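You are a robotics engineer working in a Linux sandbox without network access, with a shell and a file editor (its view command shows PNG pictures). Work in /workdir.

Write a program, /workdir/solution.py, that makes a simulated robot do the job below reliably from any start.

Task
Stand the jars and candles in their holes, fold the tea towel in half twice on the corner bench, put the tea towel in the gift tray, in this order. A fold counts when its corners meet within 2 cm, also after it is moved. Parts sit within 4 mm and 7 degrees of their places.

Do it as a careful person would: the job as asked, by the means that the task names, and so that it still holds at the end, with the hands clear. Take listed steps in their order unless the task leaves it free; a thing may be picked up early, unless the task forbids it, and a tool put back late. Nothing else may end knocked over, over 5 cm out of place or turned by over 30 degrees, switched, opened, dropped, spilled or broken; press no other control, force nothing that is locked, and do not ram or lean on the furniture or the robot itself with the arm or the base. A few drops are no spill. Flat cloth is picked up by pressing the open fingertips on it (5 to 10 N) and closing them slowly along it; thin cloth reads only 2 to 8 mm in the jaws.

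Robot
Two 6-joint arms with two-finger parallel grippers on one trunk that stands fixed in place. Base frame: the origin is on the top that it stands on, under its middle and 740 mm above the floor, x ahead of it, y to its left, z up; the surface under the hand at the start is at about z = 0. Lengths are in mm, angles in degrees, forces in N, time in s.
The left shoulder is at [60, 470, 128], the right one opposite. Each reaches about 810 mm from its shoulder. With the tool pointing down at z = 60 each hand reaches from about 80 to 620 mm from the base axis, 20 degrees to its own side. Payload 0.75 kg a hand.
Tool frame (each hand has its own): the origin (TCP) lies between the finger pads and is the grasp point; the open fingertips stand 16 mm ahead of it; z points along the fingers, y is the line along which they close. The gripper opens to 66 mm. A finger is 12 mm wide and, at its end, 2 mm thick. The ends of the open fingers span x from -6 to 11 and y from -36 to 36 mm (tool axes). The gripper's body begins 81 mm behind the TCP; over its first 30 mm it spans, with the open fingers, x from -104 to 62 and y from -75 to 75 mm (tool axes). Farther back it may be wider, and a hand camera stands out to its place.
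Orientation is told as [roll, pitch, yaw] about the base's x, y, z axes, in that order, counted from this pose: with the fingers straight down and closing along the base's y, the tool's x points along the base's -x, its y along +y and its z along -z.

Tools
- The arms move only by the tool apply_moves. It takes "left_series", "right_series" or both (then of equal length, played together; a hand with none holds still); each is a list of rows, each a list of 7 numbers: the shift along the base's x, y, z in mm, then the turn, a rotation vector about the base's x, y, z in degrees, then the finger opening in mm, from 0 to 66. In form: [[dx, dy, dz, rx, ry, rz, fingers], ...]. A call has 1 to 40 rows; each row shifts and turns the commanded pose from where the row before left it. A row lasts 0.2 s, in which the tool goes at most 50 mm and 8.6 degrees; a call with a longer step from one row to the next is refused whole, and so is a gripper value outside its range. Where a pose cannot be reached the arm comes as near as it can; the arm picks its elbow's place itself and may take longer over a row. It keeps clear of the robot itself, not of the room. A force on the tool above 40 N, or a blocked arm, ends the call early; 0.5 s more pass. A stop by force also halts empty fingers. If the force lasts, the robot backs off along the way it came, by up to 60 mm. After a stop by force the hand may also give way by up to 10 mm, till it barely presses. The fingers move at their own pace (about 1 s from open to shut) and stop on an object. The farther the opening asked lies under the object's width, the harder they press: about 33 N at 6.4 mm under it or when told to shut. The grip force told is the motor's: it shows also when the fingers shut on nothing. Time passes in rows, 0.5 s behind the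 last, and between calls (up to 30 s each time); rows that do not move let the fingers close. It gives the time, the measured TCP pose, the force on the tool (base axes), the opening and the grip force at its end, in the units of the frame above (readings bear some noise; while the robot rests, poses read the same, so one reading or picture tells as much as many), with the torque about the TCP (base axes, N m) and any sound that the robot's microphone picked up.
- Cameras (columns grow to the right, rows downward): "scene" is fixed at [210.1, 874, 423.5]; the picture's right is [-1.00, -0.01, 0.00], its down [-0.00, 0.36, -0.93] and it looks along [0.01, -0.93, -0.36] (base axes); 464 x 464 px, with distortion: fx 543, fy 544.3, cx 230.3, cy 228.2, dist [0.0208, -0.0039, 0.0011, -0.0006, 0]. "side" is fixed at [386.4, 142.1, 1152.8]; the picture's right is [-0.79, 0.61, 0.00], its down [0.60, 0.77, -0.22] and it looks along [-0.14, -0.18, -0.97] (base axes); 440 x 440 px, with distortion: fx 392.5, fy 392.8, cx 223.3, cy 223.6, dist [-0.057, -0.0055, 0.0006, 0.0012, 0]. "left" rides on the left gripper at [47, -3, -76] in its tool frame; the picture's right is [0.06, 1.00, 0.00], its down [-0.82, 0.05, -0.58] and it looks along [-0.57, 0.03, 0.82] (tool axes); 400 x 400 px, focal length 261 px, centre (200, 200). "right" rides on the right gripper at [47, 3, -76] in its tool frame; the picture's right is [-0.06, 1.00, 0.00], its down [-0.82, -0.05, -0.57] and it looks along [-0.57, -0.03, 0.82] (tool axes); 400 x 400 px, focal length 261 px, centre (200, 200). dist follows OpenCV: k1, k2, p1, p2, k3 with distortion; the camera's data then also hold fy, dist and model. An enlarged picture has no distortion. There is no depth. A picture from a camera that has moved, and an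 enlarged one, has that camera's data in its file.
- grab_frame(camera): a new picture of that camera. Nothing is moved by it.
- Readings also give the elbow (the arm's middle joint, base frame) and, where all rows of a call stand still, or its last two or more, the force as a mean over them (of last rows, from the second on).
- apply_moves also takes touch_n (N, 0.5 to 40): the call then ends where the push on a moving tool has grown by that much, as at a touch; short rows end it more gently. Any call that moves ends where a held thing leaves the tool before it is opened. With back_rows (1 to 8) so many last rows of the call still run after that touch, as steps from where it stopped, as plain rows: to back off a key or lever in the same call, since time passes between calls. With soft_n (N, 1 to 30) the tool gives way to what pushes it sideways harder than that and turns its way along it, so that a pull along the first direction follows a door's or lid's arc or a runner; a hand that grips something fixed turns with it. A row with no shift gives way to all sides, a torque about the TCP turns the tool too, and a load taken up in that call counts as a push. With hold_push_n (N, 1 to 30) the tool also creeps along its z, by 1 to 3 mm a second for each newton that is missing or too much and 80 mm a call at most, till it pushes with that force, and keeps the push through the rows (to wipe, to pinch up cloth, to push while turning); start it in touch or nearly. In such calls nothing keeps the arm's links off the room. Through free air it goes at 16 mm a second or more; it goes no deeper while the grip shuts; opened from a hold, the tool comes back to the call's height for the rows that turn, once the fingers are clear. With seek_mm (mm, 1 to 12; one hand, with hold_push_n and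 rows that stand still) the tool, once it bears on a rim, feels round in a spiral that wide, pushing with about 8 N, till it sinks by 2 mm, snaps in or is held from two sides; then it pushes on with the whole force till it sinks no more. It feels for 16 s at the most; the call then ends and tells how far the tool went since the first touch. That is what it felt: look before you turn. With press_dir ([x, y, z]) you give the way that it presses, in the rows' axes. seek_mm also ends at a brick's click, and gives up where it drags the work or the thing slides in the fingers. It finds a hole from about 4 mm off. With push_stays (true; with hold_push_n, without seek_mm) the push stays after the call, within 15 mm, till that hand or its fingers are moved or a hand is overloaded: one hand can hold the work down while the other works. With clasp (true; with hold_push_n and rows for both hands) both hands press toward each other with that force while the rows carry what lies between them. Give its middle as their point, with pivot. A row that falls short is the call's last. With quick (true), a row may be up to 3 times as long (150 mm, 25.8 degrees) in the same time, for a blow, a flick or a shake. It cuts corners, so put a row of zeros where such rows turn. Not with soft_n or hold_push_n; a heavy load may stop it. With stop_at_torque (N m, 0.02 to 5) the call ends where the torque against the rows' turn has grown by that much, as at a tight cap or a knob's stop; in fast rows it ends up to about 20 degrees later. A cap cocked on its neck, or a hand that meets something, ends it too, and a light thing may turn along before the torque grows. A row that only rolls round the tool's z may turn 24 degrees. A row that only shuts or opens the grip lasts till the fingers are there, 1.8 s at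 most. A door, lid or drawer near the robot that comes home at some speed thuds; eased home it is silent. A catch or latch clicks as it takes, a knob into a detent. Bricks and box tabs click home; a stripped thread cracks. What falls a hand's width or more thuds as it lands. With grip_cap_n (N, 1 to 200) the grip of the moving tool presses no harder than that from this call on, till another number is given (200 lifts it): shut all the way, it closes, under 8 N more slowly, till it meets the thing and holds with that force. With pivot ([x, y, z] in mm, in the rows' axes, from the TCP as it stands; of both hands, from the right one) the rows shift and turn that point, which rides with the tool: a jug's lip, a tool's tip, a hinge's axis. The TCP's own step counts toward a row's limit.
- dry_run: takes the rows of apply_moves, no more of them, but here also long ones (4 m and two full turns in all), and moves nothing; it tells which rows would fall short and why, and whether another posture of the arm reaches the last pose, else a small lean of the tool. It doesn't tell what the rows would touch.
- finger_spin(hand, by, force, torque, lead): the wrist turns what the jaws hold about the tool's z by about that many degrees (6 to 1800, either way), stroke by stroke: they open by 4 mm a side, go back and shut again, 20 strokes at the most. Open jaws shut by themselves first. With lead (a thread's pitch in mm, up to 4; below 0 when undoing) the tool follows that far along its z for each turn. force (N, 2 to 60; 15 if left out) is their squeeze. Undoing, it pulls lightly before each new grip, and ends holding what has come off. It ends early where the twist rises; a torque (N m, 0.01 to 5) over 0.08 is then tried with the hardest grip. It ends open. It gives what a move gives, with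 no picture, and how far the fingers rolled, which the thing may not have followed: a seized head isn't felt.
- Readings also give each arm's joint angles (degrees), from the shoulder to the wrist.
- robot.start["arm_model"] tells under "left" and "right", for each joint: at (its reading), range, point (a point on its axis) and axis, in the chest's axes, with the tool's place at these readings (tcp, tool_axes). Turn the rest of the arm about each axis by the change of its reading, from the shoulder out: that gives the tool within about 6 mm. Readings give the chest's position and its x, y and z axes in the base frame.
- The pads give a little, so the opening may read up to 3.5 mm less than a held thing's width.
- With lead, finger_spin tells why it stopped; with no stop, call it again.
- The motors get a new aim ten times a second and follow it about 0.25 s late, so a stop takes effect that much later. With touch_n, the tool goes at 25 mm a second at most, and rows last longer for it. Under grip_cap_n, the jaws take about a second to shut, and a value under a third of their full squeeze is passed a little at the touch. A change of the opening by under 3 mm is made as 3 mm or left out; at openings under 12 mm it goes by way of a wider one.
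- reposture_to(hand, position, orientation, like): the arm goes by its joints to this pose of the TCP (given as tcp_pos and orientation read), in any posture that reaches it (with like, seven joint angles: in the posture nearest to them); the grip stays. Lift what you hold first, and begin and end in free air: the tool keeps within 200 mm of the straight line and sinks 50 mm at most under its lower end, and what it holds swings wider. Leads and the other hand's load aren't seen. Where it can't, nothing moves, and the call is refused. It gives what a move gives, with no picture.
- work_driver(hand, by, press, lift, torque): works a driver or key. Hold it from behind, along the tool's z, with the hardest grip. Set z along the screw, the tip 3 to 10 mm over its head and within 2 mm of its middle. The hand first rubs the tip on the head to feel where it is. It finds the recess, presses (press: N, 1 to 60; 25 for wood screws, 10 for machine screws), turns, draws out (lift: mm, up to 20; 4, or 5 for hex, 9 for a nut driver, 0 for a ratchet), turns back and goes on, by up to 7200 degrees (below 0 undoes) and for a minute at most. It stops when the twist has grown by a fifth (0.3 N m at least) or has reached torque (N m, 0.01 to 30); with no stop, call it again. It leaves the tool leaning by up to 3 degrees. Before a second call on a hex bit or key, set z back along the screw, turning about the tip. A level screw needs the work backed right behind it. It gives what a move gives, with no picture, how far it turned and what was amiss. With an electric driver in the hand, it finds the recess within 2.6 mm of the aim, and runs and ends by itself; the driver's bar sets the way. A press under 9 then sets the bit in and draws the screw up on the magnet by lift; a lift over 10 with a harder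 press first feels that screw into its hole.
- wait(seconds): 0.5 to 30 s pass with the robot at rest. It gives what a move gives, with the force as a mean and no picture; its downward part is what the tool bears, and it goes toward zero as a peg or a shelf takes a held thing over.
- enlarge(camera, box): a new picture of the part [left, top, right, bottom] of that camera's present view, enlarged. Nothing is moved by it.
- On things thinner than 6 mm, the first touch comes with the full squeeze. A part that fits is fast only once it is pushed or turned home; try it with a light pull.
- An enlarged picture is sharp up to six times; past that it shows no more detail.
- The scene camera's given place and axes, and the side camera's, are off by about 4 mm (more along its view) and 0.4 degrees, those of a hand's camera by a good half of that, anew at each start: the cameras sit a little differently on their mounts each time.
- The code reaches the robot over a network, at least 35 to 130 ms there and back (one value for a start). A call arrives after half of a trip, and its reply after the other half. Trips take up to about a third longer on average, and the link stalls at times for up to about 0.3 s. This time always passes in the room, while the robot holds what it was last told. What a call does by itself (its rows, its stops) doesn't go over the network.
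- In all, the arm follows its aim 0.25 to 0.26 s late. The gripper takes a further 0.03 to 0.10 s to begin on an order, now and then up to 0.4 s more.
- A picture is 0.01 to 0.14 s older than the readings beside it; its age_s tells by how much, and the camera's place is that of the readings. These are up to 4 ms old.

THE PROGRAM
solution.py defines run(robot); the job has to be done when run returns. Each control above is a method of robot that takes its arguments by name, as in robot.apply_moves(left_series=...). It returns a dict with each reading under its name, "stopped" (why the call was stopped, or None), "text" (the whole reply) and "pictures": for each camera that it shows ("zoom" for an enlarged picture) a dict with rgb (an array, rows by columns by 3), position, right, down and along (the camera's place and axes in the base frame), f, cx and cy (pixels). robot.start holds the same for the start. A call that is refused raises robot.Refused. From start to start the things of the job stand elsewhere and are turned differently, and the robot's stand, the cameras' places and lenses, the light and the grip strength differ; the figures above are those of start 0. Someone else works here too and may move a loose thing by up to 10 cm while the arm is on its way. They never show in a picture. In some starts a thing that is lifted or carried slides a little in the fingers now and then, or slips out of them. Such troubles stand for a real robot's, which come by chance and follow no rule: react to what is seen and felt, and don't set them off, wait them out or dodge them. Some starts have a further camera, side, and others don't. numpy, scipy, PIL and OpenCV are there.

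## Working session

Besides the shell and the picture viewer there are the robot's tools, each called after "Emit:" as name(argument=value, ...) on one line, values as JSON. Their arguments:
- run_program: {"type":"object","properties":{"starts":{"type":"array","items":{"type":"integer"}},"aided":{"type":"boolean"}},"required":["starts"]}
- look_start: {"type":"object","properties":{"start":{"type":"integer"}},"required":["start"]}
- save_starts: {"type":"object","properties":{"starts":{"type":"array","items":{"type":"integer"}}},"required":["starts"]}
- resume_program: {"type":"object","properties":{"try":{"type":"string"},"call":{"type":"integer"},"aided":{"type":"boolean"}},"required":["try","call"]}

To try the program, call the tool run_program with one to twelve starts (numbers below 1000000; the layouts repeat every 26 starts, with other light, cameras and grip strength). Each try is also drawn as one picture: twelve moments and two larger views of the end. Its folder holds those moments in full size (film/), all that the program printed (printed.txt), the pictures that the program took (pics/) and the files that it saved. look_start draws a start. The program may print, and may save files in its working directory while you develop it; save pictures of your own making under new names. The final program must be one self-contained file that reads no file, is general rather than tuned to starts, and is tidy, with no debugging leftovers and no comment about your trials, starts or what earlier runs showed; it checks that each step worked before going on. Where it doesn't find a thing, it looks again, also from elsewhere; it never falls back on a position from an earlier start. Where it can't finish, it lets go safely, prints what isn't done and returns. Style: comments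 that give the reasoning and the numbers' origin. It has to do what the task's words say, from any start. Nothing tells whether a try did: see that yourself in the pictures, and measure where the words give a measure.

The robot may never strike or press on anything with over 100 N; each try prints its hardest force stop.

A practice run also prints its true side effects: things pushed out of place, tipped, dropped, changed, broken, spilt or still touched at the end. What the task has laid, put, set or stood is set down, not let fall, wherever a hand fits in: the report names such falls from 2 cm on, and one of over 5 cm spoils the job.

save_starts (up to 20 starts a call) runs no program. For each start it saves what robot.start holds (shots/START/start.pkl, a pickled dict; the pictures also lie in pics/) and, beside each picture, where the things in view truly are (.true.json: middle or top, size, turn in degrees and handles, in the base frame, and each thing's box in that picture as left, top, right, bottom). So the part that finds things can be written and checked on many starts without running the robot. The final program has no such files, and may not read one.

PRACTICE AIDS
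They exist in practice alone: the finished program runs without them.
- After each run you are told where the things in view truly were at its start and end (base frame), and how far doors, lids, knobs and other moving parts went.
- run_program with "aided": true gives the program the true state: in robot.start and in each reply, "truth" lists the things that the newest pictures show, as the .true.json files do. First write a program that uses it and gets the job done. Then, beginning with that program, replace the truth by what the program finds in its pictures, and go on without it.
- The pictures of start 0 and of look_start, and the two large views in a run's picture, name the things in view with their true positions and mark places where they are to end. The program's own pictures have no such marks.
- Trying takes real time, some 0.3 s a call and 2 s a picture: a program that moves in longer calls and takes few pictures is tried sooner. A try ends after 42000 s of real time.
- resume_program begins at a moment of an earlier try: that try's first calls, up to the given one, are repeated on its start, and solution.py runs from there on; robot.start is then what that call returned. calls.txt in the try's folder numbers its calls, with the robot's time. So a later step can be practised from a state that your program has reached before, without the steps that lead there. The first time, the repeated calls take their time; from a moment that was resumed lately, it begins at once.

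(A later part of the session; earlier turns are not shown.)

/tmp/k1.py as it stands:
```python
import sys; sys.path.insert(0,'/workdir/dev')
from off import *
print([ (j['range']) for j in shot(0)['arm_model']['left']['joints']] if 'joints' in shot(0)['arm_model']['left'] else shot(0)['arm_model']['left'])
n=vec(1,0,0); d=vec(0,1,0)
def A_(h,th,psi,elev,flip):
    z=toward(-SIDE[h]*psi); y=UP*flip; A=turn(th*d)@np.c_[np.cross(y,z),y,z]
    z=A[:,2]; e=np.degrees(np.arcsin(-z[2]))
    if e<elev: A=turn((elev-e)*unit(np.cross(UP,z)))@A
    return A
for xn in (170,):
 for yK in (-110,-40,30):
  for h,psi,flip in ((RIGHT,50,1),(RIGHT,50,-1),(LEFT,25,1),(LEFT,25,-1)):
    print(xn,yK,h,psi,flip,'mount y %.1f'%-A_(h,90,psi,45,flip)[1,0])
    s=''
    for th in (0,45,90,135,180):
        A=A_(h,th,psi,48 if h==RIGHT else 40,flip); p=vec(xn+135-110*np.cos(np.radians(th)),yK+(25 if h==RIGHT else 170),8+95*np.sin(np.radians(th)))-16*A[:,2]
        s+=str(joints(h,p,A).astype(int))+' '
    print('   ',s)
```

```bash
cd /workdir; cat src/80_spread.py exp/base.py exp/k1.py
```

```text
# ---------------------------------------------------------------- handling cloth

# The middle of the fingertips' ends, in tool axes.
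TIP = vec(3.7, 0, FINGERTIP)
# A grip sits this far inside a long edge, on the stripe.
GRIP_INSET = 21.0


def tip_at(place, axes):
    return vec(place) - axes @ TIP, axes


def lifted(pose, by):
    return pose[0] + by * UP, pose[1]


def rolled(roll, line, axes):
    return turn(roll * line) @ axes


class ClothHands:
    """Looks at the towel, and presses, drags, pinches and carries it."""

    def __init__(self, body, eyes):
        self.body, self.eyes, self.site = body, eyes, Site(eyes)
        self.lane_middle, self.lane_angle = vec(320, 30, 0), 0.0

    def tip(self, hand):
        place, axes = self.body.arm[hand].pose
        return place + axes @ TIP

    def in_lane(self, along, across, height=0.0):
        return self.lane_middle + turn_z(self.lane_angle) @ vec(along, across, height)

    def look(self, height=2.0):
        """The whole towel, seen by both hands from above the lane, or from elsewhere if need be."""
        pictures = []
        for x, y in ((0, 0), (70, 0), (0, 130), (0, -130), (-70, 0), (0, -280)):
            middle = self.lane_middle + [x, y, 0]
            self.body.travel({hand: looking_at(hand, middle + [-60, 130 * SIDE[hand], 380],
                                               middle + [80, 50 * SIDE[hand], 0], 180 - 15 * SIDE[hand])
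                              for hand in HANDS}, opening=66)
            pictures += [self.eyes.look(hand) for hand in HANDS]
            for picture in pictures[-2:]:
                self.site.notice(picture)
            cloth = Cloth(pictures, height)
            if cloth.whole:
                return Cloth(pictures + [self.eyes.look(hand, cloth.rim[::20], 50) for hand in HANDS], height)
        raise Trouble("the tea towel is not to be seen")

    def touch_down(self, poses, opening, push, rows=3):
        """Sets the fingertips on the cloth from above, in one steady descent so that both bear."""
        body = self.body
        for hand in HANDS:
            if hand not in poses and body.arm[hand].place[2] > 100 and abs(body.arm[hand].place[1]) < 300:
                body.park([hand])
        body.travel({hand: lifted(pose, 50) for hand, pose in poses.items()}, opening=opening, height=120)
        body.follow({hand: [lifted(pose, 16)] for hand, pose in poses.items()}, speed=100)
        body.follow({hand: [lifted(pose, -1)] for hand, pose in poses.items()}, speed=40, bearing=True)
        body.fingers(poses, [opening] * rows, hold_push_n=push)

    def lift_off(self, hands, by=50):
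        # A push leaves the command some 20 mm below the fingertips.
        self.body.shift({hand: (by + 20) * UP for hand in hands}, rows=4)

    def glide(self, paths, step=14.0, **options):
        """Shifts and turns the commands as they stand, level, by the steps between the given poses."""
        rows = {hand: [] for hand in paths}
        for k in range(1, len(next(iter(paths.values())))):
            moves = {hand: vec(on_bench(path[k][0] - path[k - 1][0]), rotvec(path[k][1] @ path[k - 1][1].T))
                     for hand, path in paths.items()}
            count = int(max(max(norm(move[:3]) / step, norm(move[3:]) / 6) for move in moves.values())) + 1
            for hand, move in moves.items():
                rows[hand] += [vec(move / count, self.body.arm[hand].asked_opening).tolist()] * count
        return self.body.apply(rows, **options)

    def drag(self, tracks, twist=0.0, push=3):
        """Presses shut fingertips on the cloth and draws it along each hand's list of places."""
        ways = {hand: [(0.5 * lean + 0.1 * abs(wrap(yaw + twist / 2 - heading(track[0] - SHOULDER[hand]))),
                        [tip_at(place, tool_axes(yaw + turned, lean))
                         for place, turned in zip(track, np.linspace(0, twist, len(track)))])
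                       for yaw in range(0, 360, 20) for lean in (0, 15, 30)] for hand, track in tracks.items()}
        paths, short = self.site.best_ways(ways, 0)
        if short > 4:
            return False
        self.touch_down({hand: path[0] for hand, path in paths.items()}, 0, push, rows=2)
        self.glide(paths, hold_push_n=push)
        self.lift_off(paths)
        return True

    def pinch(self, poses, opening=44):
        """Gathers a ridge of cloth in each hand; steps of 4 mm make the jaws shut evenly."""
        self.touch_down(poses, opening, 8)
        if self.body.fingers(poses, [*range(opening - 4, 11, -4), 0], hold_push_n=8):
            self.body.fingers(poses, [0, 0])
        return self.holding(poses)

    def holding(self, hands):
        return all(self.body.arm[hand].opening > 0.8 for hand in hands)

    def facing_poses(self, middle, angle, spans, roll=0.0):
        """Both hands facing each other about `middle`, leaning in as little as their reach allows.

        `spans` gives each fingertip's place along and across `angle`; `roll` tips the fingers along it."""
        poses = {}
        for hand in HANDS:
            place = middle + turn_z(angle) @ vec(spans[hand], 0)
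            for lean in range(15, 70, 3):
                poses[hand] = tip_at(place, rolled(-roll, toward(angle + 90), tool_axes(angle - 90 * SIDE[hand], lean)))
                if joint_margin(hand, *poses[hand]) > 2:
                    break
        return poses

    def carry(self, steps, **options):
        return self.body.follow({hand: [poses[hand] for poses in steps] for hand in steps[0]}, **options)


# ---------------------------------------------------------------- spreading the towel out

def end_pairs(corners):
    """Pairs of open corners that belong to one end, the left hand's first; those with most stripe first."""
    pairs = []
    for one, other in product(corners, corners):
        way, between = unit(one.way() + other.way()), other.at(0) - one.at(0)
        if (one.side > other.side and one.way() @ other.way() > 0.4 and abs(between @ way) < 90
                and 40 < between @ np.cross(UP, way) < WIDTH and one.length + other.length > 150):
            pairs.append((one, other) if between[1] < 0 else (other, one))
    return sorted(pairs, key=lambda pair: -sum(min(corner.length, 110) for corner in pair) - 0.1 * pair[0].at(0)[0])


class Spreader(ClothHands):
    """Draws the heap apart till one end lies open, hangs the towel from that end and lays it out.

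    Fingers press only where a single layer lies: a fold that is pressed stays as a kink."""

    def press_spot(self, cloth, corners, direction):
        """A spot at the open corner, or else on the stripe, that lies farthest toward `direction`."""
        def merit(corner):
            # A square fold looks like a corner, but has no opposite one that is of the same hand.
            opposite = any(other.side == corner.side and norm(other.at(0) - corner.at(0)) > 170 for other in corners)
            return corner.at(16) @ direction + 20 * opposite + 0.08 * corner.at(0)[0]

        outermost = (cloth.rim @ direction).max()
        outer = [corner for corner in corners if corner.square and corner.at(0) @ direction > outermost - 50]
        if outer:
            return max(outer, key=merit).at(16, 1)
        inside = distance_to(~cloth.mask) > 10
        stripes = cloth.stripes() & inside
        spots = raised(cloth.plan.xy[stripes if stripes.any() else inside], 0)
        return spots[(spots @ direction).argmax()]

    def track(self, start, goal):
        """A way for a fingertip from `start` to `goal` that bends round what is in between."""
        def room(point):
            return min([self.site.gap(point)] + [norm(on_bench(point - part.foot)) - 25 for part in self.site.loose_parts])

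        points = np.linspace(start, goal, 7)
        for point in points[1:]:
            for _ in range(40):
                if room(point) < 32:
                    point += 3 * toward(max(range(0, 360, 20), key=lambda angle: room(point + 5 * toward(angle))))
        return list(points)

    def draw_off_tray(self, cloth, corners):
        """Drags the heap by its corner away from the tray; it trails behind, about 310 mm long."""
        spot = self.press_spot(cloth, corners, toward(90))
        tail = cloth.rim[self.eyes.tray.distance(cloth.rim).argmin()]

        def score(goal):
            trail = np.linspace(goal, goal + min(norm(tail - goal), 310) * unit(tail - goal), 8)
            return min(self.eyes.tray.distance(trail).min(), 45) + 0.04 * min(goal[0], 490) - 0.03 * norm(goal - spot)

        goals = [vec(x, y, 0) for x in range(130, 531, 20) for y in range(-60, 341, 15)]
        for goal in sorted((goal for goal in goals if self.site.gap(goal) > 30), key=score, reverse=True)[:30:3]:
            # The corner turns with the heap that trails it.
            twist = wrap(heading(goal - tail) - heading(spot - tail))
            if self.drag({LEFT: self.track(spot, goal)}, max(twist, 0)):
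                return True
        return False

    def pull_apart(self, cloth, corners):
        """Pulls the heap's two ends apart along a diagonal of the lane, to 390 of their 430 mm."""
        axis = unit(cloth.farthest_from(cloth.middle) - cloth.middle)
        axis = axis * np.sign(axis[1]) if cloth.span > 280 else toward(90)
        spots = {hand: self.press_spot(cloth, corners, SIDE[hand] * axis) for hand in HANDS}
        goal = self.in_lane(170, 95)
        tracks = {LEFT: self.track(spots[LEFT], vec(goal[0], max(goal[1], spots[LEFT][1]), 0))}
        tracks[RIGHT] = self.track(spots[RIGHT], tracks[LEFT][-1] - 390 * toward(27))
        return self.drag(tracks)

    def widen(self, pair):
        """Draws the longer stripe of an end away from the shorter one, which comes free by that."""
        short, long = sorted(pair, key=lambda corner: corner.length)
        spot, out = long.at(20 if long.square else 80, 1), -long.side * np.cross(UP, long.way())
        goal = spot + (205 - (spot - short.at(20)) @ out) * out
        hands = sorted(HANDS, key=lambda hand: norm(goal - SHOULDER[hand]))
        return any(self.drag({hand: self.track(spot, goal)}) for hand in hands)

    def hang_out(self, pair):
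        """Hangs the towel from a ridge near one end, so that it falls open, and lays it along the lane."""
        corners = dict(zip(HANDS, pair))
        grips = {hand: float(np.clip(corner.length - 28, 30, 70 if corner.square else 80)) for hand, corner in corners.items()}
        ways = {}
        for hand, corner in corners.items():
            place = corner.at(grips[hand], GRIP_INSET - STRIPE_INSET)
            yaw = heading(corner.way(grips[hand])) + 90 * corner.side
            ways[hand] = [(abs(lean - 12), [tip_at(place, tool_axes(yaw, lean))]) for lean in range(0, 46, 4)]
        paths, short = self.site.best_ways(ways, 44)
        if short > 4:
            return False
        if not self.pinch({hand: path[0] for hand, path in paths.items()}):
            self.body.fingers(HANDS, [44])
            self.lift_off(HANDS)
            return False
        self.lift_off(HANDS, 30)
        grip = np.mean(list(grips.values()))
        spans = {hand: (grip - grips[hand], SIDE[hand] * (WIDTH / 2 - GRIP_INSET + 1)) for hand in HANDS}
        hang, first = LENGTH - grip, -LENGTH / 2
        pose = lambda along, height: self.facing_poses(self.in_lane(along, 0, height), self.lane_angle, spans)
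        self.carry([pose(0, 0.7 * hang), pose(first, hang + 25)], speed=140, rest=4)
        # The hem touches down while the hands back off a little, so that it trails and does not tuck under.
        self.carry([pose(first + along * hang, 4 + height * hang)
                    for along, height in ((-0.08, 0.95), (0.05, 0.82), (0.38, 0.54), (0.77, 0.23), (1.02, 0.02))], speed=120)
        self.body.fingers(HANDS, [44])
        self.lift_off(HANDS)
        return True

    def flat_layer(self, cloth):
        """The towel from one end to beyond its middle, if that much of it lies flat and open."""
        for layer in top_layers(cloth):
            columns = layer.own[:, 0]
            if (columns < LENGTH * 0.65).sum() >= 11 and columns.max() < LENGTH and outline_fits(cloth, layer, 215):
                return layer
        return None

    def spread(self):
        widened = False
        for _ in range(6):
            cloth = self.look()
            self.lane_middle, self.lane_angle = self.site.lane()
            layer = self.flat_layer(cloth)
            if layer is not None:
                return layer
            corners = open_corners(cloth)
            pairs = end_pairs(corners) if cloth.span > 290 else []
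            if pairs and not widened and norm(pairs[0][0].at(40) - pairs[0][1].at(40)) < 150 and self.widen(pairs[0]):
                widened = True
            elif pairs and self.hang_out(pairs[0]):
                widened = False
            elif not (self.eyes.tray.distance(cloth.rim).min() < 2 and self.draw_off_tray(cloth, corners)):
                self.pull_apart(cloth, corners)
        raise Trouble("the tea towel cannot be spread out")


def outline_fits(cloth, layer, length):
    """Whether the towel's outline runs along the layer's end and, for that length, along its sides."""
    def cloth_at(out):
        along, across = np.arange(8, length, 6), np.linspace(8 - WIDTH / 2, WIDTH / 2 - 8, 40)
        return [cloth.at(cloth.mask, points) for points in (
            layer.at(-out, across), layer.at(along, WIDTH / 2 + out), layer.at(along, -WIDTH / 2 - out))]

    return min(side.mean() for side in cloth_at(-7)) > 0.95 and max(side.mean() for side in cloth_at(7)) < 0.15
def startno(): return int(os.getcwd().split('start')[-1])
def setup(robot,cal=None):
    global S,b,e,L,R
    S=Spy(robot); b=Body(S); L,R=b.arm[LEFT],b.arm[RIGHT]
    if cal is None:
        e=Eyes(b); survey_arms(b,e); save_cal(); return
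    st=pickle.load(open('/workdir/shots/0/start.pkl','rb'))
    e=Eyes.__new__(Eyes); e.body,e.robot=b,S; e.survey=Survey(b); _f=type('F',(),{'start':st}); e.room=Eyes(Body(_f)).room
    e.mount,e.tint,e.survey.covariance,tp,terms=pickle.load(open(f'/workdir/runs/{cal}_start{startno()}/cal.pkl','rb'))[:5]
    e.survey.tray=Tray(tp); S.start=dict(S.start); S.start['pictures']={h:st['pictures'][h] for h in HANDS}
    for h in HANDS: b.arm[h].bias.terms=terms[h]
    save_cal()
def save_cal():
    pickle.dump((e.mount,e.tint,e.survey.covariance,e.tray.pose,{h:b.arm[h].bias.terms for h in HANDS}),open(f'cal.pkl','wb'))
def keep(pic):
    pickle.dump(dict(hand=pic.hand,lens=(pic.lens.place,pic.lens.axes,pic.lens.focal,pic.lens.centre),tool=pic.tool,opening=b.arm[pic.hand].opening,tint=pic.tint,truth=S.truth),open(f'k{S.np:03d}.pkl','wb')); pic.n=S.np; return pic
_look=Eyes.look
Eyes.look=lambda self,*a,**k: keep(_look(self,*a,**k))
def note(*a):
    with open('notes.txt','a') as f: print(f'#{S.n} t{S.clock:.0f}',*a,file=f)
def truth_line():
    try: C=S.corners()
    except Exception: return ''
    return ' '.join('(%d,%d,%d)'%tuple(c) for c in C)+' gaps '+str([int(norm(C[i]-C[j])) for i,j in((0,1),(3,2),(0,3),(1,2),(0,2),(1,3))])
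_clook=ClothHands.look
def clook(self,*a,**k):
    c=_clook(self,*a,**k); note('LOOK',[p.n for p in c.pictures],truth_line()); return c
ClothHands.look=clook
def short(v):
    if isinstance(v,dict): return '{'+', '.join(f'{str(k)[0]}:{short(x)}' for k,x in v.items())+'}'
    if isinstance(v,(list,tuple)): return '['+short(v[0])+('..' if len(v)>2 else ',')+short(v[-1])+']' if len(v)>1 else '['+''.join(map(short,v))+']'
    if isinstance(v,np.ndarray): return '' if v.ndim>1 else '('+','.join('%.0f'%x for x in v)+')' if v.ndim else '%.1f'%v
    if isinstance(v,float): return '%.1f'%v
    if isinstance(v,Corner): return f'C{v.side}{short(v.at(0))}L{v.length:.0f}'
    if isinstance(v,Layer): return f'Layer{short(v.origin)}a{v.angle:.1f}n{len(v.own)}'
    return str(v) if isinstance(v,(int,str,bool,np.bool_,type(None))) else type(v).__name__
def spy(cls,*names):
    for name in names:
        def make(f,name=name):
            def g(self,*a,**k):
                r=f(self,*a,**k); note(name,*map(short,a),'->',short(r),'open',L.opening,R.opening); return r
            return g
        setattr(cls,name,make(getattr(cls,name)))
_apply=Body.apply
def apply_(self,*a,**k):
    r=_apply(self,*a,**k)
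    if r: note('STOP',r[:90])
    return r
Body.apply=apply_
spy(ClothHands,'drag','pinch'); spy(Spreader,'hang_out','widen','pull_apart','draw_off_tray')
def run(robot):
    setup(robot); t=Spreader(b,e)
    p=Goods(b,e).view(*BOARD_VIEWS[0]); t.site.notice(p); t.site.loose_parts=standing_parts(p); t.lane_middle,t.lane_angle=t.site.lane()
    try: note('FLAT',short(t.spread()))
    except Trouble as x: note('TROUBLE',x); print(x)
```

```bash
cd /workdir; cat exp/common.py | head -c 16000; echo ------; cat exp/i2.py; echo ------; cat exp/f6.py; echo -----; cat dev/looks.py
```

```text
def setup(robot,cal=None):
    global SPY,S,b,e,L,R
    S=SPY=Spy(robot); b=Body(S); L,R=b.arm[LEFT],b.arm[RIGHT]
    if cal is None:
        e=Eyes(b); survey_arms(b,e); save_cal(); return
    st=pickle.load(open('/workdir/shots/0/start.pkl','rb'))
    e=Eyes.__new__(Eyes); e.body,e.robot=b,S; e.survey=Survey(b); _f=type('F',(),{'start':st}); e.room=Eyes(Body(_f)).room
    e.mount,e.tint,e.survey.covariance,tp,terms=pickle.load(open(f'/workdir/runs/{cal}/cal.pkl','rb'))[:5]
    e.survey.tray=Tray(tp); S.start=dict(S.start); S.start['pictures']={h:st['pictures'][h] for h in HANDS}
    for h in HANDS: b.arm[h].bias.terms=terms[h]
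    save_cal()
def save_cal():
    pickle.dump((e.mount,e.tint,e.survey.covariance,e.tray.pose,{h:b.arm[h].bias.terms for h in HANDS}),open(f'cal.pkl','wb'))
def best_grip(hand,p,close_dir,sgns=(90,-90)):
    best=None
    for sgn in sgns:
        for lean in range(-40,41,5):
            yaw=close_dir+sgn; A=tool_axes(yaw,lean); q=vec(p[:2],0)-16*A[:,2]
            m=min(joint_margin(hand,q,A),joint_margin(hand,q+60*UP,A))
            sc=min(m,4)*20-abs(lean)-abs(joints(hand,q,A)[5])*.05
            if best is None or sc>best[0]: best=(sc,A,m,yaw,lean)
    return best[1]
TIP=vec(3.7,0,16)
def tip(h):
    p,A=b.arm[h].pose; return p+A@TIP
def at_tip(p,A,z=0): return vec(p[:2],z)-A@TIP,A
def xpinch(goals,op=50,push=8,steps=16,hover=45,z=0,lift=30,height=100,press=4):
    hs=list(goals)
    b.travel({h:at_tip(p,A,z+hover) for h,(p,A) in goals.items()},opening=op,height=height)
    b.follow({h:[at_tip(p,A,z+16)] for h,(p,A) in goals.items()},speed=100,rest=1)
    b.follow({h:[at_tip(p,A,z-1)] for h,(p,A) in goals.items()},speed=40,rest=1)
    for h in hs:
        a=b.arm[h]; t1=tip(h); roll=lambda:np.degrees(a.axes[2,1]); r0=roll()
        b.fingers([h],[op]*press,hold_push_n=push); t0=tip(h); r1=roll()
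        st=b.fingers([h],list(np.linspace(op,0,steps+1)[1:]),hold_push_n=push)
        if st: b.fingers([h],[0,0])
        m='pinch %s aim %s down %s press %s shut %s roll %.1f %.1f %.1f'%(h[0],goals[h][0][:2],t1,t0,tip(h),r0,r1,roll()); print(m,a.opening,a.grip,st and 'stop')
    if lift:
        b.shift({h:(0,0,lift+20) for h in hs},rows=3); print('  lifted',[(int(tip(h)[2]),b.arm[h].opening,b.arm[h].grip) for h in hs])
def carry(h,p,yaw,lean=0):
    # tip at p; tilts outward as little as the reach needs
    out=heading(p-SHOULDER[h])
    for t in range(0,91,3):
        A=turn(-t*toward(out+90))@tool_axes(yaw,lean); q=p-A@TIP
        if joint_margin(h,q,A)>3: return q,A
    print('unreachable',h,p); return q,A
def pair(keys,y0,hw,yaw=0):
    return {h:[carry(h,vec(x,y0+SIDE[h]*hw,z),yaw,lean) for x,z,lean in keys] for h in HANDS}
def stretch(limit=4,n=12):
    for i in range(n):
        b.shift({LEFT:(0,3,0),RIGHT:(0,-3,0)},rows=1); t=(R.force[1]-L.force[1])/2
        if t>5+limit: break
    print('stretch %.0f tension %.1f'%(norm(tip(LEFT)-tip(RIGHT)),t),L.opening,R.opening); return norm(tip(LEFT)-tip(RIGHT))
OFF=vec(-2,2,0)
def keep(pic):
    pickle.dump(dict(hand=pic.hand,lens=(pic.lens.place,pic.lens.axes,pic.lens.focal,pic.lens.centre),tool=pic.tool,opening=b.arm[pic.hand].opening,tint=pic.tint,truth=S.truth),open(f'k{S.np:03d}.pkl','wb')); return pic
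_look=Eyes.look
Eyes.look=lambda self,*a,**k: keep(_look(self,*a,**k))
def view(h,eye,target,roll=0,**k):
    b.travel({h:view_pose(h,vec(eye),vec(target),roll)},opening=66); return e.look(h,**k)
def stripe_y(pic,x,near):
    plan=Plan((x-20,near-35),(x+20,near+35),1.0); red=plan.draw(pic.lens,(pic.yellow<-.4)&pic.free,2).mean(1)
    return (red*plan.xy[:,0,1]).sum()/red.sum()
def jaws(h):
    return keep(e.picture(h,S.enlarge(camera=h,box=[130,70,270,210])['pictures']['zoom']))
def snap(at=(300,50,0),half=260,park=True,msg=''):
    if park: b.travel({h:(vec(250,SIDE[h]*400,280),tool_axes(0)) for h in HANDS},opening=66,height=100)
    S.zoomat('side',at,half); return S.towel(msg)
def down(goals,op,hover=45,z=0,height=100):
    b.travel({h:at_tip(p,A,z+hover) for h,(p,A) in goals.items()},opening=op,height=height)
    b.follow({h:[at_tip(p,A,z+16)] for h,(p,A) in goals.items()},speed=100,rest=1)
    b.follow({h:[at_tip(p,A,z-1)] for h,(p,A) in goals.items()},speed=40,rest=1,bearing=True)
def up(hs,by=60):
    b.shift({h:(0,0,by+20) for h in hs},rows=4)
def wipe(h,p,by,A,op=40,push=6,step=8):
    down({h:(p,A)},op); b.fingers([h],[op]*3,hold_push_n=push); t0=tip(h)
    st=b.shift({h:by},rows=int(norm(by)/step)+1,hold_push_n=push); print('wipe',t0,tip(h),b.arm[h].force,st); up([h])
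def pinch2(goals,op=44,push=8,steps=16,lift=30):
    hs=list(goals); down(goals,op)
    b.fingers(hs,[op]*4,hold_push_n=push); t0={h:tip(h) for h in hs}
    st=b.fingers(hs,list(np.linspace(op,0,steps+1)[1:]),hold_push_n=push)
    if st: b.fingers(hs,[0,0])
    t1={h:tip(h) for h in hs}
    b.shift({h:(0,0,lift+20) for h in hs},rows=3)
    for h in hs: print('pinch',h[0],'aim',goals[h][0][:2],'press',t0[h],'shut',t1[h],'up',tip(h),b.arm[h].opening,st and 'stop')
def unpinch(hs,op=44,push=5,steps=10):
    b.fingers(hs,[0]*3,hold_push_n=push)
    b.fingers(hs,list(np.linspace(0,op,steps+1)[1:])+[op],hold_push_n=push); print('unpinch',[tip(h) for h in hs]); up(hs)
def inset(C,i,u,v):
    # point u along the long edge and v along the short edge from corner i
    return vec((C[i]+u*unit(C[i^1]-C[i])+v*unit(C[3-i]-C[i]))[:2],0)-OFF
def duo(mid,angle,hw,lean,roll=0):
    # hands either side of mid; angle = direction in which the closing line points (0: along x); roll tips the fingers that way
    out={}
    for h in HANDS:
        A=turn(-roll*toward(angle+90))@tool_axes(angle-90*SIDE[h],lean); p=vec(mid)+SIDE[h]*hw*toward(angle+90); out[h]=(p-A@TIP,A)
        if joint_margin(h,*out[h])<0: print('reach',h,p,joint_margin(h,*out[h]))
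    return out
def duopath(keys,hw,lean,**k):
    P=[duo(m,a,hw,lean,r) for m,a,r in keys]; return b.follow({h:[p[h] for p in P] for h in HANDS},**k)
def gaps():
    C=S.corners(); print('gaps',[int(norm(C[i]-C[j])) for i,j in((0,1),(3,2),(0,3),(1,2),(0,2),(1,3))])
def corners(): S.grab_frame(camera='side'); return S.corners()
def pull_apart(mid,ang,half,by,push=4,op=60):
    P=duo(mid,ang,half,5); down({h:(P[h][0]+P[h][1]@TIP,P[h][1]) for h in HANDS},op,height=45); b.fingers(HANDS,[op]*2,hold_push_n=push)
    d=toward(ang+90); b.shift({h:SIDE[h]*by*d for h in HANDS},rows=int(by/5),hold_push_n=push); f=(R.force-L.force)@d/2; s=norm(tip(LEFT)-tip(RIGHT))-2*half; up(HANDS,30); return round(f,1),round(s)
def drag2(P0,P1,lean=20,push=4,op=40):
    a0=heading(P0[LEFT]-P0[RIGHT])-90; down({h:(P0[h],tool_axes(a0-90*SIDE[h],lean)) for h in HANDS},op); b.fingers(HANDS,[op]*2,hold_push_n=push)
    n=int(max(norm(P1[h]-P0[h]) for h in HANDS)/10)+1; da=wrap(heading(P1[LEFT]-P1[RIGHT])-90-a0)
    b.apply({h:[vec((P1[h]-P0[h])/n,0,0,da/n,op).tolist()]*n for h in HANDS},hold_push_n=push); up(HANDS)
def drag_axes(h,pts):
    best=None
    for yaw in range(0,360,15):
        for lean in (0,10,20,30):
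            A=tool_axes(yaw,lean); m=min(joint_margin(h,*at_tip(p,A,z)) for p in pts for z in (0,60))
            sc=20*min(m-3,0)-.5*lean-.1*abs(wrap(yaw-heading(pts[0]-SHOULDER[h])))
            if best is None or sc>best[0]: best=(sc,A)
    return best[1]
def drags(D,push=4,op=0,step=14):
    # D: hand -> list of points
    A={h:drag_axes(h,D[h]) for h in D}; hs=list(D)
    for h in hs: down({h:(D[h][0],A[h])},op,height=130)
    b.fingers(hs,[op]*2,hold_push_n=push)
    for k in range(1,len(D[hs[0]])):
        d={h:vec((D[h][k]-tip(h))[:2],0) for h in hs}; st=b.shift(d,rows=int(max(norm(v) for v in d.values())/step)+1,hold_push_n=push)
    print('drag',[(tip(h),b.arm[h].force) for h in hs],st); up(hs,80)
CLOSE=[40,36,32,28,24,20,16,12,0]
def ridge(P,lean=15,op=44,push=8):
    a=heading(P[LEFT]-P[RIGHT])-90; down({h:(P[h],tool_axes(a-90*SIDE[h],lean)) for h in HANDS},op); b.fingers(HANDS,[op]*3,hold_push_n=push)
    st=b.fingers(HANDS,[o for o in range(op-4,11,-4)]+[0],hold_push_n=push)
    if st: b.fingers(HANDS,[0,0])
    print('ridge',L.opening,R.opening,st and st[:20]); return (P[LEFT]+P[RIGHT])/2,a,norm(P[LEFT]-P[RIGHT])/2
def duo2(mid,angle,hw,roll=0,least=15):
    for lean in range(least,80,3):
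        out={}
        for h in HANDS:
            A=turn(-roll*toward(angle+90))@tool_axes(angle-90*SIDE[h],lean); p=vec(mid)+SIDE[h]*hw*toward(angle+90); out[h]=(p-A@TIP,A)
        if min(joint_margin(h,*out[h]) for h in HANDS)>2: return out
    print('reach',mid); return out
def duogo(keys,hw,least=15,**k):
    P=[duo2(m,a,hw,r,least) for m,a,r in keys]; return b.follow({h:[p[h] for p in P] for h in HANDS},**k)
def slide(h,anchor,out,op0=28,op1=16,push=6,dz=2.0):
    # anchor finger at `anchor`, the other one op0 further in (against `out`)
    A=best_grip(h,anchor,heading(out)); mid=anchor-out*(op0/2+1)-OFF; C=corners(); ax=np.cross(UP,out); tilt=lambda o:np.degrees(dz/(o+2))
    down({h:(mid,turn(ax*tilt(op0))@A)},op0,height=50,z=2); b.fingers([h],[op0]*3,hold_push_n=push)
    ops=list(range(op0-4,op1-1,-4))
    st=b.apply({h:[vec(out*2,ax*(tilt(o)-tilt(o+4)),o).tolist() for o in ops]+[[0]*6+[op1]]},hold_push_n=push)
    b.move(h,b.arm[h].place+40*UP); C2=corners()
    print('slide',h[0],dz,push,op0,op1,'out',int(heading(out)),'moved',np.round((C2-C)@out),st or ''); gaps()
def flat(v): return vec(v[:2],0)
def align1(dzs,push=6,tol=6):
    for dz in dzs:
        C=corners(); opts=[]
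        for t,u,t2,u2,h in ((0,1,3,2,LEFT),(3,2,0,1,RIGHT)):
            side=unit(flat(C[u]-C[u2])); free=np.cross(side,UP)*SIDE[h]
            opts+=[((C[u]-C[t])@n,h,flat(C[u]),n,o) for n,o in ((side,free),(free,side))]
        g,h,c,n,o=max(opts,key=lambda x:x[0])
        if g<tol: break
        st=int(np.clip(4*round((g-2)/4),4,12)); slide(h,c-30*o-n*max(3,g-16),n,16+st,16,push,dz)
def hold(mid,ang,hw,who,roll=0):
    # who: hand -> (end +-1 along ang, yaw flip, lean); roll about the line, fingers tipped toward ang+90; each hand rolls as reach needs
    out={}
    for h,(end,flip,lean) in who.items():
        p=vec(mid)+end*hw*toward(ang)
        for dr in sorted(range(-60,61,3),key=abs):
            A=turn((roll+dr)*toward(ang))@tool_axes(ang+flip,lean); out[h]=(p-A@TIP,A)
            if joint_margin(h,*out[h])>2: break
        if dr: print('roll',h[0],roll+dr,end=' ')
    c=clearance(out)
    if c<15: print('clear',int(c),end=' ')
    return out
def holdgo(keys,hw,who,**k):
    P=[hold(m,a,hw,who,r) for m,a,r in keys]; return b.follow({h:[p[h] for p in P] for h in who},**k)
def ridge2(mid,ang,hw,who,op=44,push=8,z=2):
    P=hold(vec(mid[:2],z+60),ang,hw,who)
    b.travel({h:(P[h][0]+vec(0,SIDE[h]*130,40),P[h][1]) for h in HANDS},opening=op,height=100); b.follow({h:[P[h]] for h in HANDS})
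    holdgo([(vec(mid[:2],z+16),ang,0)],hw,who,speed=100); holdgo([(vec(mid[:2],z-1),ang,0)],hw,who,speed=40,bearing=True)
    b.fingers(HANDS,[op]*3,hold_push_n=push); st=b.fingers(HANDS,[o for o in range(op-4,11,-4)]+[0],hold_push_n=push)
    if st: b.fingers(HANDS,[0,0])
    print('ridge',L.opening,R.opening,st and st[:20])
def fold2(ye=75,bias=3,x=None):
    C=corners(); l,r=flat(C[0]+C[1])/2,flat(C[2]+C[3])/2; n=unit(l-r); d=np.cross(n,UP); hw=72; who={LEFT:(1,0,2),RIGHT:(-1,0,23)}
    mid=(l+r)/2-OFF-(22+hw)*d+bias*n; a=heading(d); ridge2(mid,a,hw,who); x=x or mid[0]
    holdgo([(mid+50*UP,a,0),((x,mid[1],110),0,0),((x,ye,155),0,0),((x,ye+15,155),0,0)],hw,who,speed=100,rest=4); S.towel()
    holdgo([((x,ye+s,z),0,r) for s,z,r in ((24,123,0),(0,100,0),(-52,55,0),(-90,27,5),(-113,16,10))],hw,who,speed=80,rest=2)
    b.fingers(HANDS,[28]); b.follow({h:[(b.arm[h].place+vec(0,-10,60),b.arm[h].axes)] for h in HANDS},speed=100)
    b.follow({h:[(b.arm[h].place+vec(0,SIDE[h]*150,60),b.arm[h].axes)] for h in HANDS})
def trial(h,p,close,op,push,lean=0,yaw=None,still=0,step=4,lift=20,cam='scene'):
    # one pinch; still=+-1: the finger on that side of `close` stays put
    yaw=close-90*SIDE[h] if yaw is None else yaw; A=tool_axes(yaw,lean); down({h:(flat(p)-OFF,A)},op,z=2,height=70)
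    b.fingers([h],[op]*3,hold_push_n=push); ops=[op]+list(range(op-step,11,-step))+[0]
    st=b.apply({h:[vec(still*toward(close)*(o0-o)/2,0,0,0,o).tolist() for o0,o in zip(ops,ops[1:])]},hold_push_n=push)
    if st: b.fingers([h],[0,0])
    o=b.arm[h].opening; b.move(h,b.arm[h].place+lift*UP); print('trial',h[0],'op',op,'push',push,'lean',lean,'still',still,'->',o,b.arm[h].opening,st and st[:15])
    S.zoomat(cam,tip(h),60); b.move(h,b.arm[h].place-(lift-6)*UP); b.fingers([h],[40]); b.move(h,b.arm[h].place+50*UP)
def scoop_pose(h,p,into,elev,op,sign=None):
    # lower fingertip's outer edge at p, fingers pointing along `into` and down by elev
    best=None
    for s in ((1,-1) if sign is None else (sign,)):
        z=np.cos(np.radians(elev))*into-np.sin(np.radians(elev))*UP; x=s*np.cross(UP,into); y=np.cross(z,x); A=np.c_[x,y,z]
        q=vec(p)-A@vec(TIP[0],-np.sign(y[2])*(op/2+2),16); m=joint_margin(h,q,A)
        if best is None or m>best[0]: best=(m,q,A)
    if best[0]<0: print('scoop reach',best[0])
    return best[1:]
def scoop(h,edge,into,elev=45,op=24,depth=22,push=3,anchor=None,lift=45,cam='scene',back=12):
    p=flat(edge)-OFF-back*into; P=lambda z:scoop_pose(h,p+z*UP,into,elev,op); hs=[h]
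    if anchor is not None:
        o=OTHER[h]; down({o:(flat(anchor),drag_axes(o,[anchor]))},0,z=2); b.fingers([o],[0]*3,hold_push_n=4)
    b.travel({h:P(40)},opening=op,height=80); b.follow({h:[P(12)]},speed=100); b.follow({h:[P(-1)]},speed=40,bearing=True)
    b.fingers([h],[op]*3,hold_push_n=push,press_dir=[0,0,-1]); t0=tip(h)
    b.shift({h:(back+depth)*into},rows=8,hold_push_n=push,press_dir=[0,0,-1]); t1=tip(h); S.zoomat(cam,p+20*into,60)
    # shut about the lower finger
    y=b.arm[h].axes[:,1]; y=y*np.sign(y[2]); b.apply({h:[vec(-y*op/4,0,0,0,op/2).tolist(),vec(-y*op/4+3*UP,0,0,0,0).tolist(),[0]*7]},bearing=True)
    o1=b.arm[h].opening
    if anchor is not None: up([OTHER[h]],40)
    b.move(h,b.arm[h].place+lift*UP); print('scoop',elev,'push',push,t0,t1,'->',o1,b.arm[h].opening); S.zoomat(cam,tip(h),60)
    b.move(h,b.arm[h].place-(lift-8)*UP); b.fingers([h],[30]); b.move(h,b.arm[h].place-40*into+10*UP); b.move(h,b.arm[h].place+50*UP)
def sweep2(edge,ang,hw,who,into,op=40,ins=22,push=6,dz=1.5):
    # both hands: outer finger sweeps the edge up against the inner one. edge = middle point on the edge
    mid=flat(edge)-OFF+into*(ins-op/2); r=np.degrees(dz/op)*np.sign(into@toward(ang+90))
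    P=hold(mid+60*UP,ang,hw,who); b.travel({h:(P[h][0]+vec(0,SIDE[h]*130,40),P[h][1]) for h in who},opening=op,height=100); b.follow({h:[P[h]] for h in who})
    holdgo([(mid+18*UP,ang,r)],hw,who,speed=100); holdgo([(mid+1*UP,ang,r)],hw,who,speed=40,bearing=True)
    hs=list(who); b.fingers(hs,[op]*3,hold_push_n=push); ops=[op]+list(range(op-4,11,-4))+[0]
    st=b.apply({h:[vec(into*(o0-o)/2,0,0,0,o).tolist() for o0,o in zip(ops,ops[1:])] for h in hs},hold_push_n=push)
    if st: b.fingers(hs,[0,0])
    print('sweep',[(b.arm[h].opening,tip(h)) for h in hs],st and st[:20])
def hold1(h,p,trav,roll,yaw,lean=0):
    for dr in sorted(range(-60,61,3),key=abs):
        A=turn((roll+dr)*np.cross(UP,trav))@tool_axes(yaw,lean); out=(vec(p)-A@TIP,A)
        if joint_margin(h,*out)>2: break
    if dr: print('roll',roll+dr,end=' ')
    return out
def sweep1(h,edge,into,op=40,ins=22,push=6,dz=1.5,z=1):
    mid=flat(edge)-OFF+into*(ins-op/2); r=-np.degrees(dz/op); yaw=max((heading(into)+90,heading(into)-90),key=lambda y:joint_margin(h,mid,tool_axes(y))-.01*abs(wrap(y-heading(mid-SHOULDER[h]))))
    b.travel({h:hold1(h,mid+60*UP,into,r,yaw)},opening=op,height=100); b.follow({h:[hold1(h,mid+18*UP,into,r,yaw)]},speed=100); b.follow({h:[hold1(h,mid+z*UP,into,r,yaw)]},speed=40,bearing=True)
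    b.fingers([h],[op]*3,hold_push_n=push); ops=[op]+list(range(op-4,11,-4))+[0]
    st=b.apply({h:[vec(into*(o0-o)/2,0,0,0,o).tolist() for o0,o in zip(ops,ops[1:])]},hold_push_n=push)
    if st: b.fingers([h],[0,0])
    print('sweep',b.arm[h].ope------
def run(robot):
    setup(robot,'010_start2')
    C=corners(); near,far=flat(C[0]),flat(C[3]); n=unit(far-near); d=np.cross(UP,n); c=near-OFF; K=c-195*d; W=norm(far-near)
    z=lambda p=c-60*d+170*n:(S.zoomat('side',p+30*UP,170),S.zoomat('scene',p+30*UP,130))
    b.park([LEFT],opening=60)
    sweep2(K+OFF+9*d,heading(d),0,{RIGHT:(-1,0,15)},n)
    PR=rail(RIGHT,K+17*d+26*n+38*UP,d,15,30); b.follow({RIGHT:[PR]},speed=80)
    Lp=lambda s,i,zz,op=50,r=-55:rail(LEFT,K+s*d+i*n+zz*UP,d,r,25,op)
    print('clear',clearance({LEFT:Lp(52,30,3),RIGHT:PR}))
    b.travel({LEFT:Lp(100,-25,50)},opening=50,height=100); b.follow({LEFT:[Lp(52,-15,14)]}); b.settle({LEFT:Lp(52,-15,3)},speed=60)
    b.follow({LEFT:[Lp(52,30,3)]},speed=60)
    b.follow({RIGHT:[rail(RIGHT,K+9*d+20*n+20*UP,d,-10,25)],LEFT:[Lp(110,30,3)]},speed=60,rest=0)
    b.follow({LEFT:[Lp(165,28,3)]},speed=60)
    for op,r in ((40,-53),(30,-50),(20,-47),(12,-45),(0.01,-45)): b.follow({LEFT:[Lp(165,28,5,op,r)]},opening=round(op),rest=0)
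    b.fingers([LEFT],[0,0]); print(L.opening,tip(LEFT)); S.towel()
    def P(th,zz=None,short=4,more=0,op=0):
        out={}
        for h,s,ins,r0,r1,lean in ((LEFT,165,28,-45,32,25+5*th/180),(RIGHT,9,20,-10,32,25+10*th/180)):
            r=W/2-ins; t=np.radians(th); roll=np.interp(th,(0,90,180),(r0,0,r1))
            out[h]=rail(h,K+s*d+(W/2-r*np.cos(t)-short*th/180+more)*n+(zz or 10+.8*r*np.sin(t))*UP,d,roll,lean,op)
        if clearance(out)<10: print('clear',th,clearance(out))
        return out
    go=lambda Ps,**k:b.follow({h:[p[h] for p in Ps] for h in HANDS},**k)
    go([P(t) for t in (20,40,60,75,90)],speed=100); z(); S.towel()
    go([P(t) for t in (105,120,135,150)],speed=100); z(); S.towel()
    go([P(165),P(180,11)],speed=60); z(); S.towel()
    go([P(180,11,op=20)],opening=20); S.towel()
    go([P(180,12,more=35,op=20),P(180,70,more=40,op=20)],speed=50); z(); S.towel(); gaps()
------
def stow(edge,into,length,bay,back,z,h=RIGHT,ins=30,op=30,elev=55):
    side=min((90,-90),key=lambda k:abs(wrap(heading(into)+k-heading(edge-SHOULDER[h])+20)))
    def P(q,zz,r=0,t=back):
        for lean in (0,10,20,30,40):
            A=turn(r*np.cross(UP,t))@tool_axes(heading(t)+side,lean*np.sign(toward(heading(t)+side)@(q-SHOULDER[h]))); out=(flat(q)+zz*UP-A@TIP,A)
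            if joint_margin(h,*out)>2: break
        return out
    an=edge+150*into-30*np.cross(into,UP); down({LEFT:(an,tool_axes(-60,20))},0,z=7); b.fingers([LEFT],[0]*3,hold_push_n=4)
    g=edge-OFF; upv=np.sin(np.radians(elev))*into+np.cos(np.radians(elev))*UP; Q=lambda a,zz:P(g+a*into+flat(upv)*(op/2+2),zz+upv[2]*(op/2+2),elev-90,into)
    b.travel({h:Q(-15,50)},opening=op,height=100); b.follow({h:[Q(-15,12)]},speed=100); b.follow({h:[Q(-15,-1)]},speed=40,bearing=True)
    b.fingers([h],[op]*2,hold_push_n=3,press_dir=[0,0,-1]); b.shift({h:(ins+15)*into},rows=8,hold_push_n=3,press_dir=[0,0,-1]); S.zoomat('side',tip(h),90)
    b.follow({h:[Q(ins,4)]},speed=60,rest=0,bearing=True)
    b.apply({h:[vec(-upv*op/6,0,0,0,op*k/3).tolist() for k in (2,1,0)]+[[0]*7]},bearing=True); print('scoop',R.opening,tip(h)); up([LEFT],60); b.park([LEFT]); z(tip(h))
    hang=length-ins; p=flat(tip(h))
    b.follow({h:[P(p+15*into,35,-30,into),P(p+.5*hang*into,.8*hang,-15,into),P(p+.8*hang*into,hang+15,0,into),P(p+.8*hang*into,hang+70,0,into)]},speed=100); z(tip(h)-hang/2*UP); S.towel(); print(R.opening)
    end=flat(bay)-OFF+back*(length/2)
    b.follow({h:[P(end-15*back,hang+70)]},speed=150,rest=4); S.towel()
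    for s,zz,r in ((.15,1.05,0),(.3,.85,-10),(.6,.55,-20),(.85,.25,-30),(1,.08,-30)):
        b.follow({h:[P(end-s*hang*back,6+zz*hang,r)]},speed=90)
        if s in (.3,.85): z(bay); S.towel()
    b.fingers([h],[24]); b.follow({h:[P(end-(hang+12)*back,32,-30),P(end-(hang+35)*back,90,-20)]},speed=60); z(bay); gaps(); snap(bay,190)
def run(robot):
    setup(robot,'010_start2'); n=unit(vec(1,-.12,0)); d=np.cross(UP,n); C=corners(); gaps(); z=lambda p:S.zoomat('scene',p,120)
    c=flat(C[2]+C[3])/2; stow(c-195*d-72*n,d,195,vec(262,-320,0),toward(106),z)
-----
# looks.py RUN [mode rgb|seg] [cols] [size] [first] [last] [starts]: the LOOKs of a run
from t53 import *
import os,re
def looks(r): return [(l.split()[0],[int(v) for v in re.search(r'\[(.*?)\]',l).group(1).split(',')]) for l in open(f'/workdir/runs/{r}/notes.txt') if ' LOOK ' in l]
def mosaic(P,m,half,size):
    plan=Plan(m[:2]-half,m[:2]+half,2*half/size); im=np.zeros(plan.shape+(3,),np.uint8); best=np.zeros(plan.shape)
    for p in P:
        o=plan.points(2)-p.lens.place; f=(plan.draw(p.lens,shrink(p.free,2),2)>.99)*p.lens.focal*abs(o[...,2])/(o**2).sum(2); im[f>best]=plan_rgb(p,plan)[f>best]; best=np.maximum(best,f)
    im=np.ascontiguousarray(im[:size,:size][::-1])
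    try:
        for i,c in enumerate(towel_truth(P[-1])): q=plan.cell(c).astype(int); q=(int(q[0]),int(size-1-q[1])); cv2.circle(im,q,2,(255,0,0),1); cv2.putText(im,str(i),(q[0]+4,q[1]),0,.45,(255,0,0),1)
    except Exception: pass
    return im
if __name__=='__main__':
    a=sys.argv[1:]+[None]*8; run=a[0]; mode=a[1] or 'rgb'; cols=int(a[2] or 5); size=int(a[3] or 300); sl=slice(*[int(v) if v else None for v in (a[4] or ':').split(':')]); st=a[5] and a[5]!='all' and a[5].split(','); half=int(a[6] or 240); ims=[]
    if os.path.exists('/workdir/viz/a.png'): os.remove('/workdir/viz/a.png')
    for r in sorted(glob.glob(f'/workdir/runs/{run}*'),key=lambda r:int(r.split('start')[-1])):
        r=os.path.basename(r)
        if st and r.split('start')[-1] not in st: continue
        row=[]
        for call,ns in looks(r)[sl]:
            P=[kept(r,n) for n in ns]; c=Cloth(P); m=c.middle if c.mask.any() else vec(320,0,0)
            im=mosaic(P,m,half,size) if mode=='rgb' else cv2.resize(show(c,m,half),(size,size),interpolation=cv2.INTER_AREA)
            cv2.putText(im,r[9:]+call,(4,14),0,.5,(0,255,255),2); row.append(im)
        ims+=row+([row[0]*0]*(-len(row)%cols) if len(row)>cols//2+1 else [])
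    sheet(ims,cols)
```

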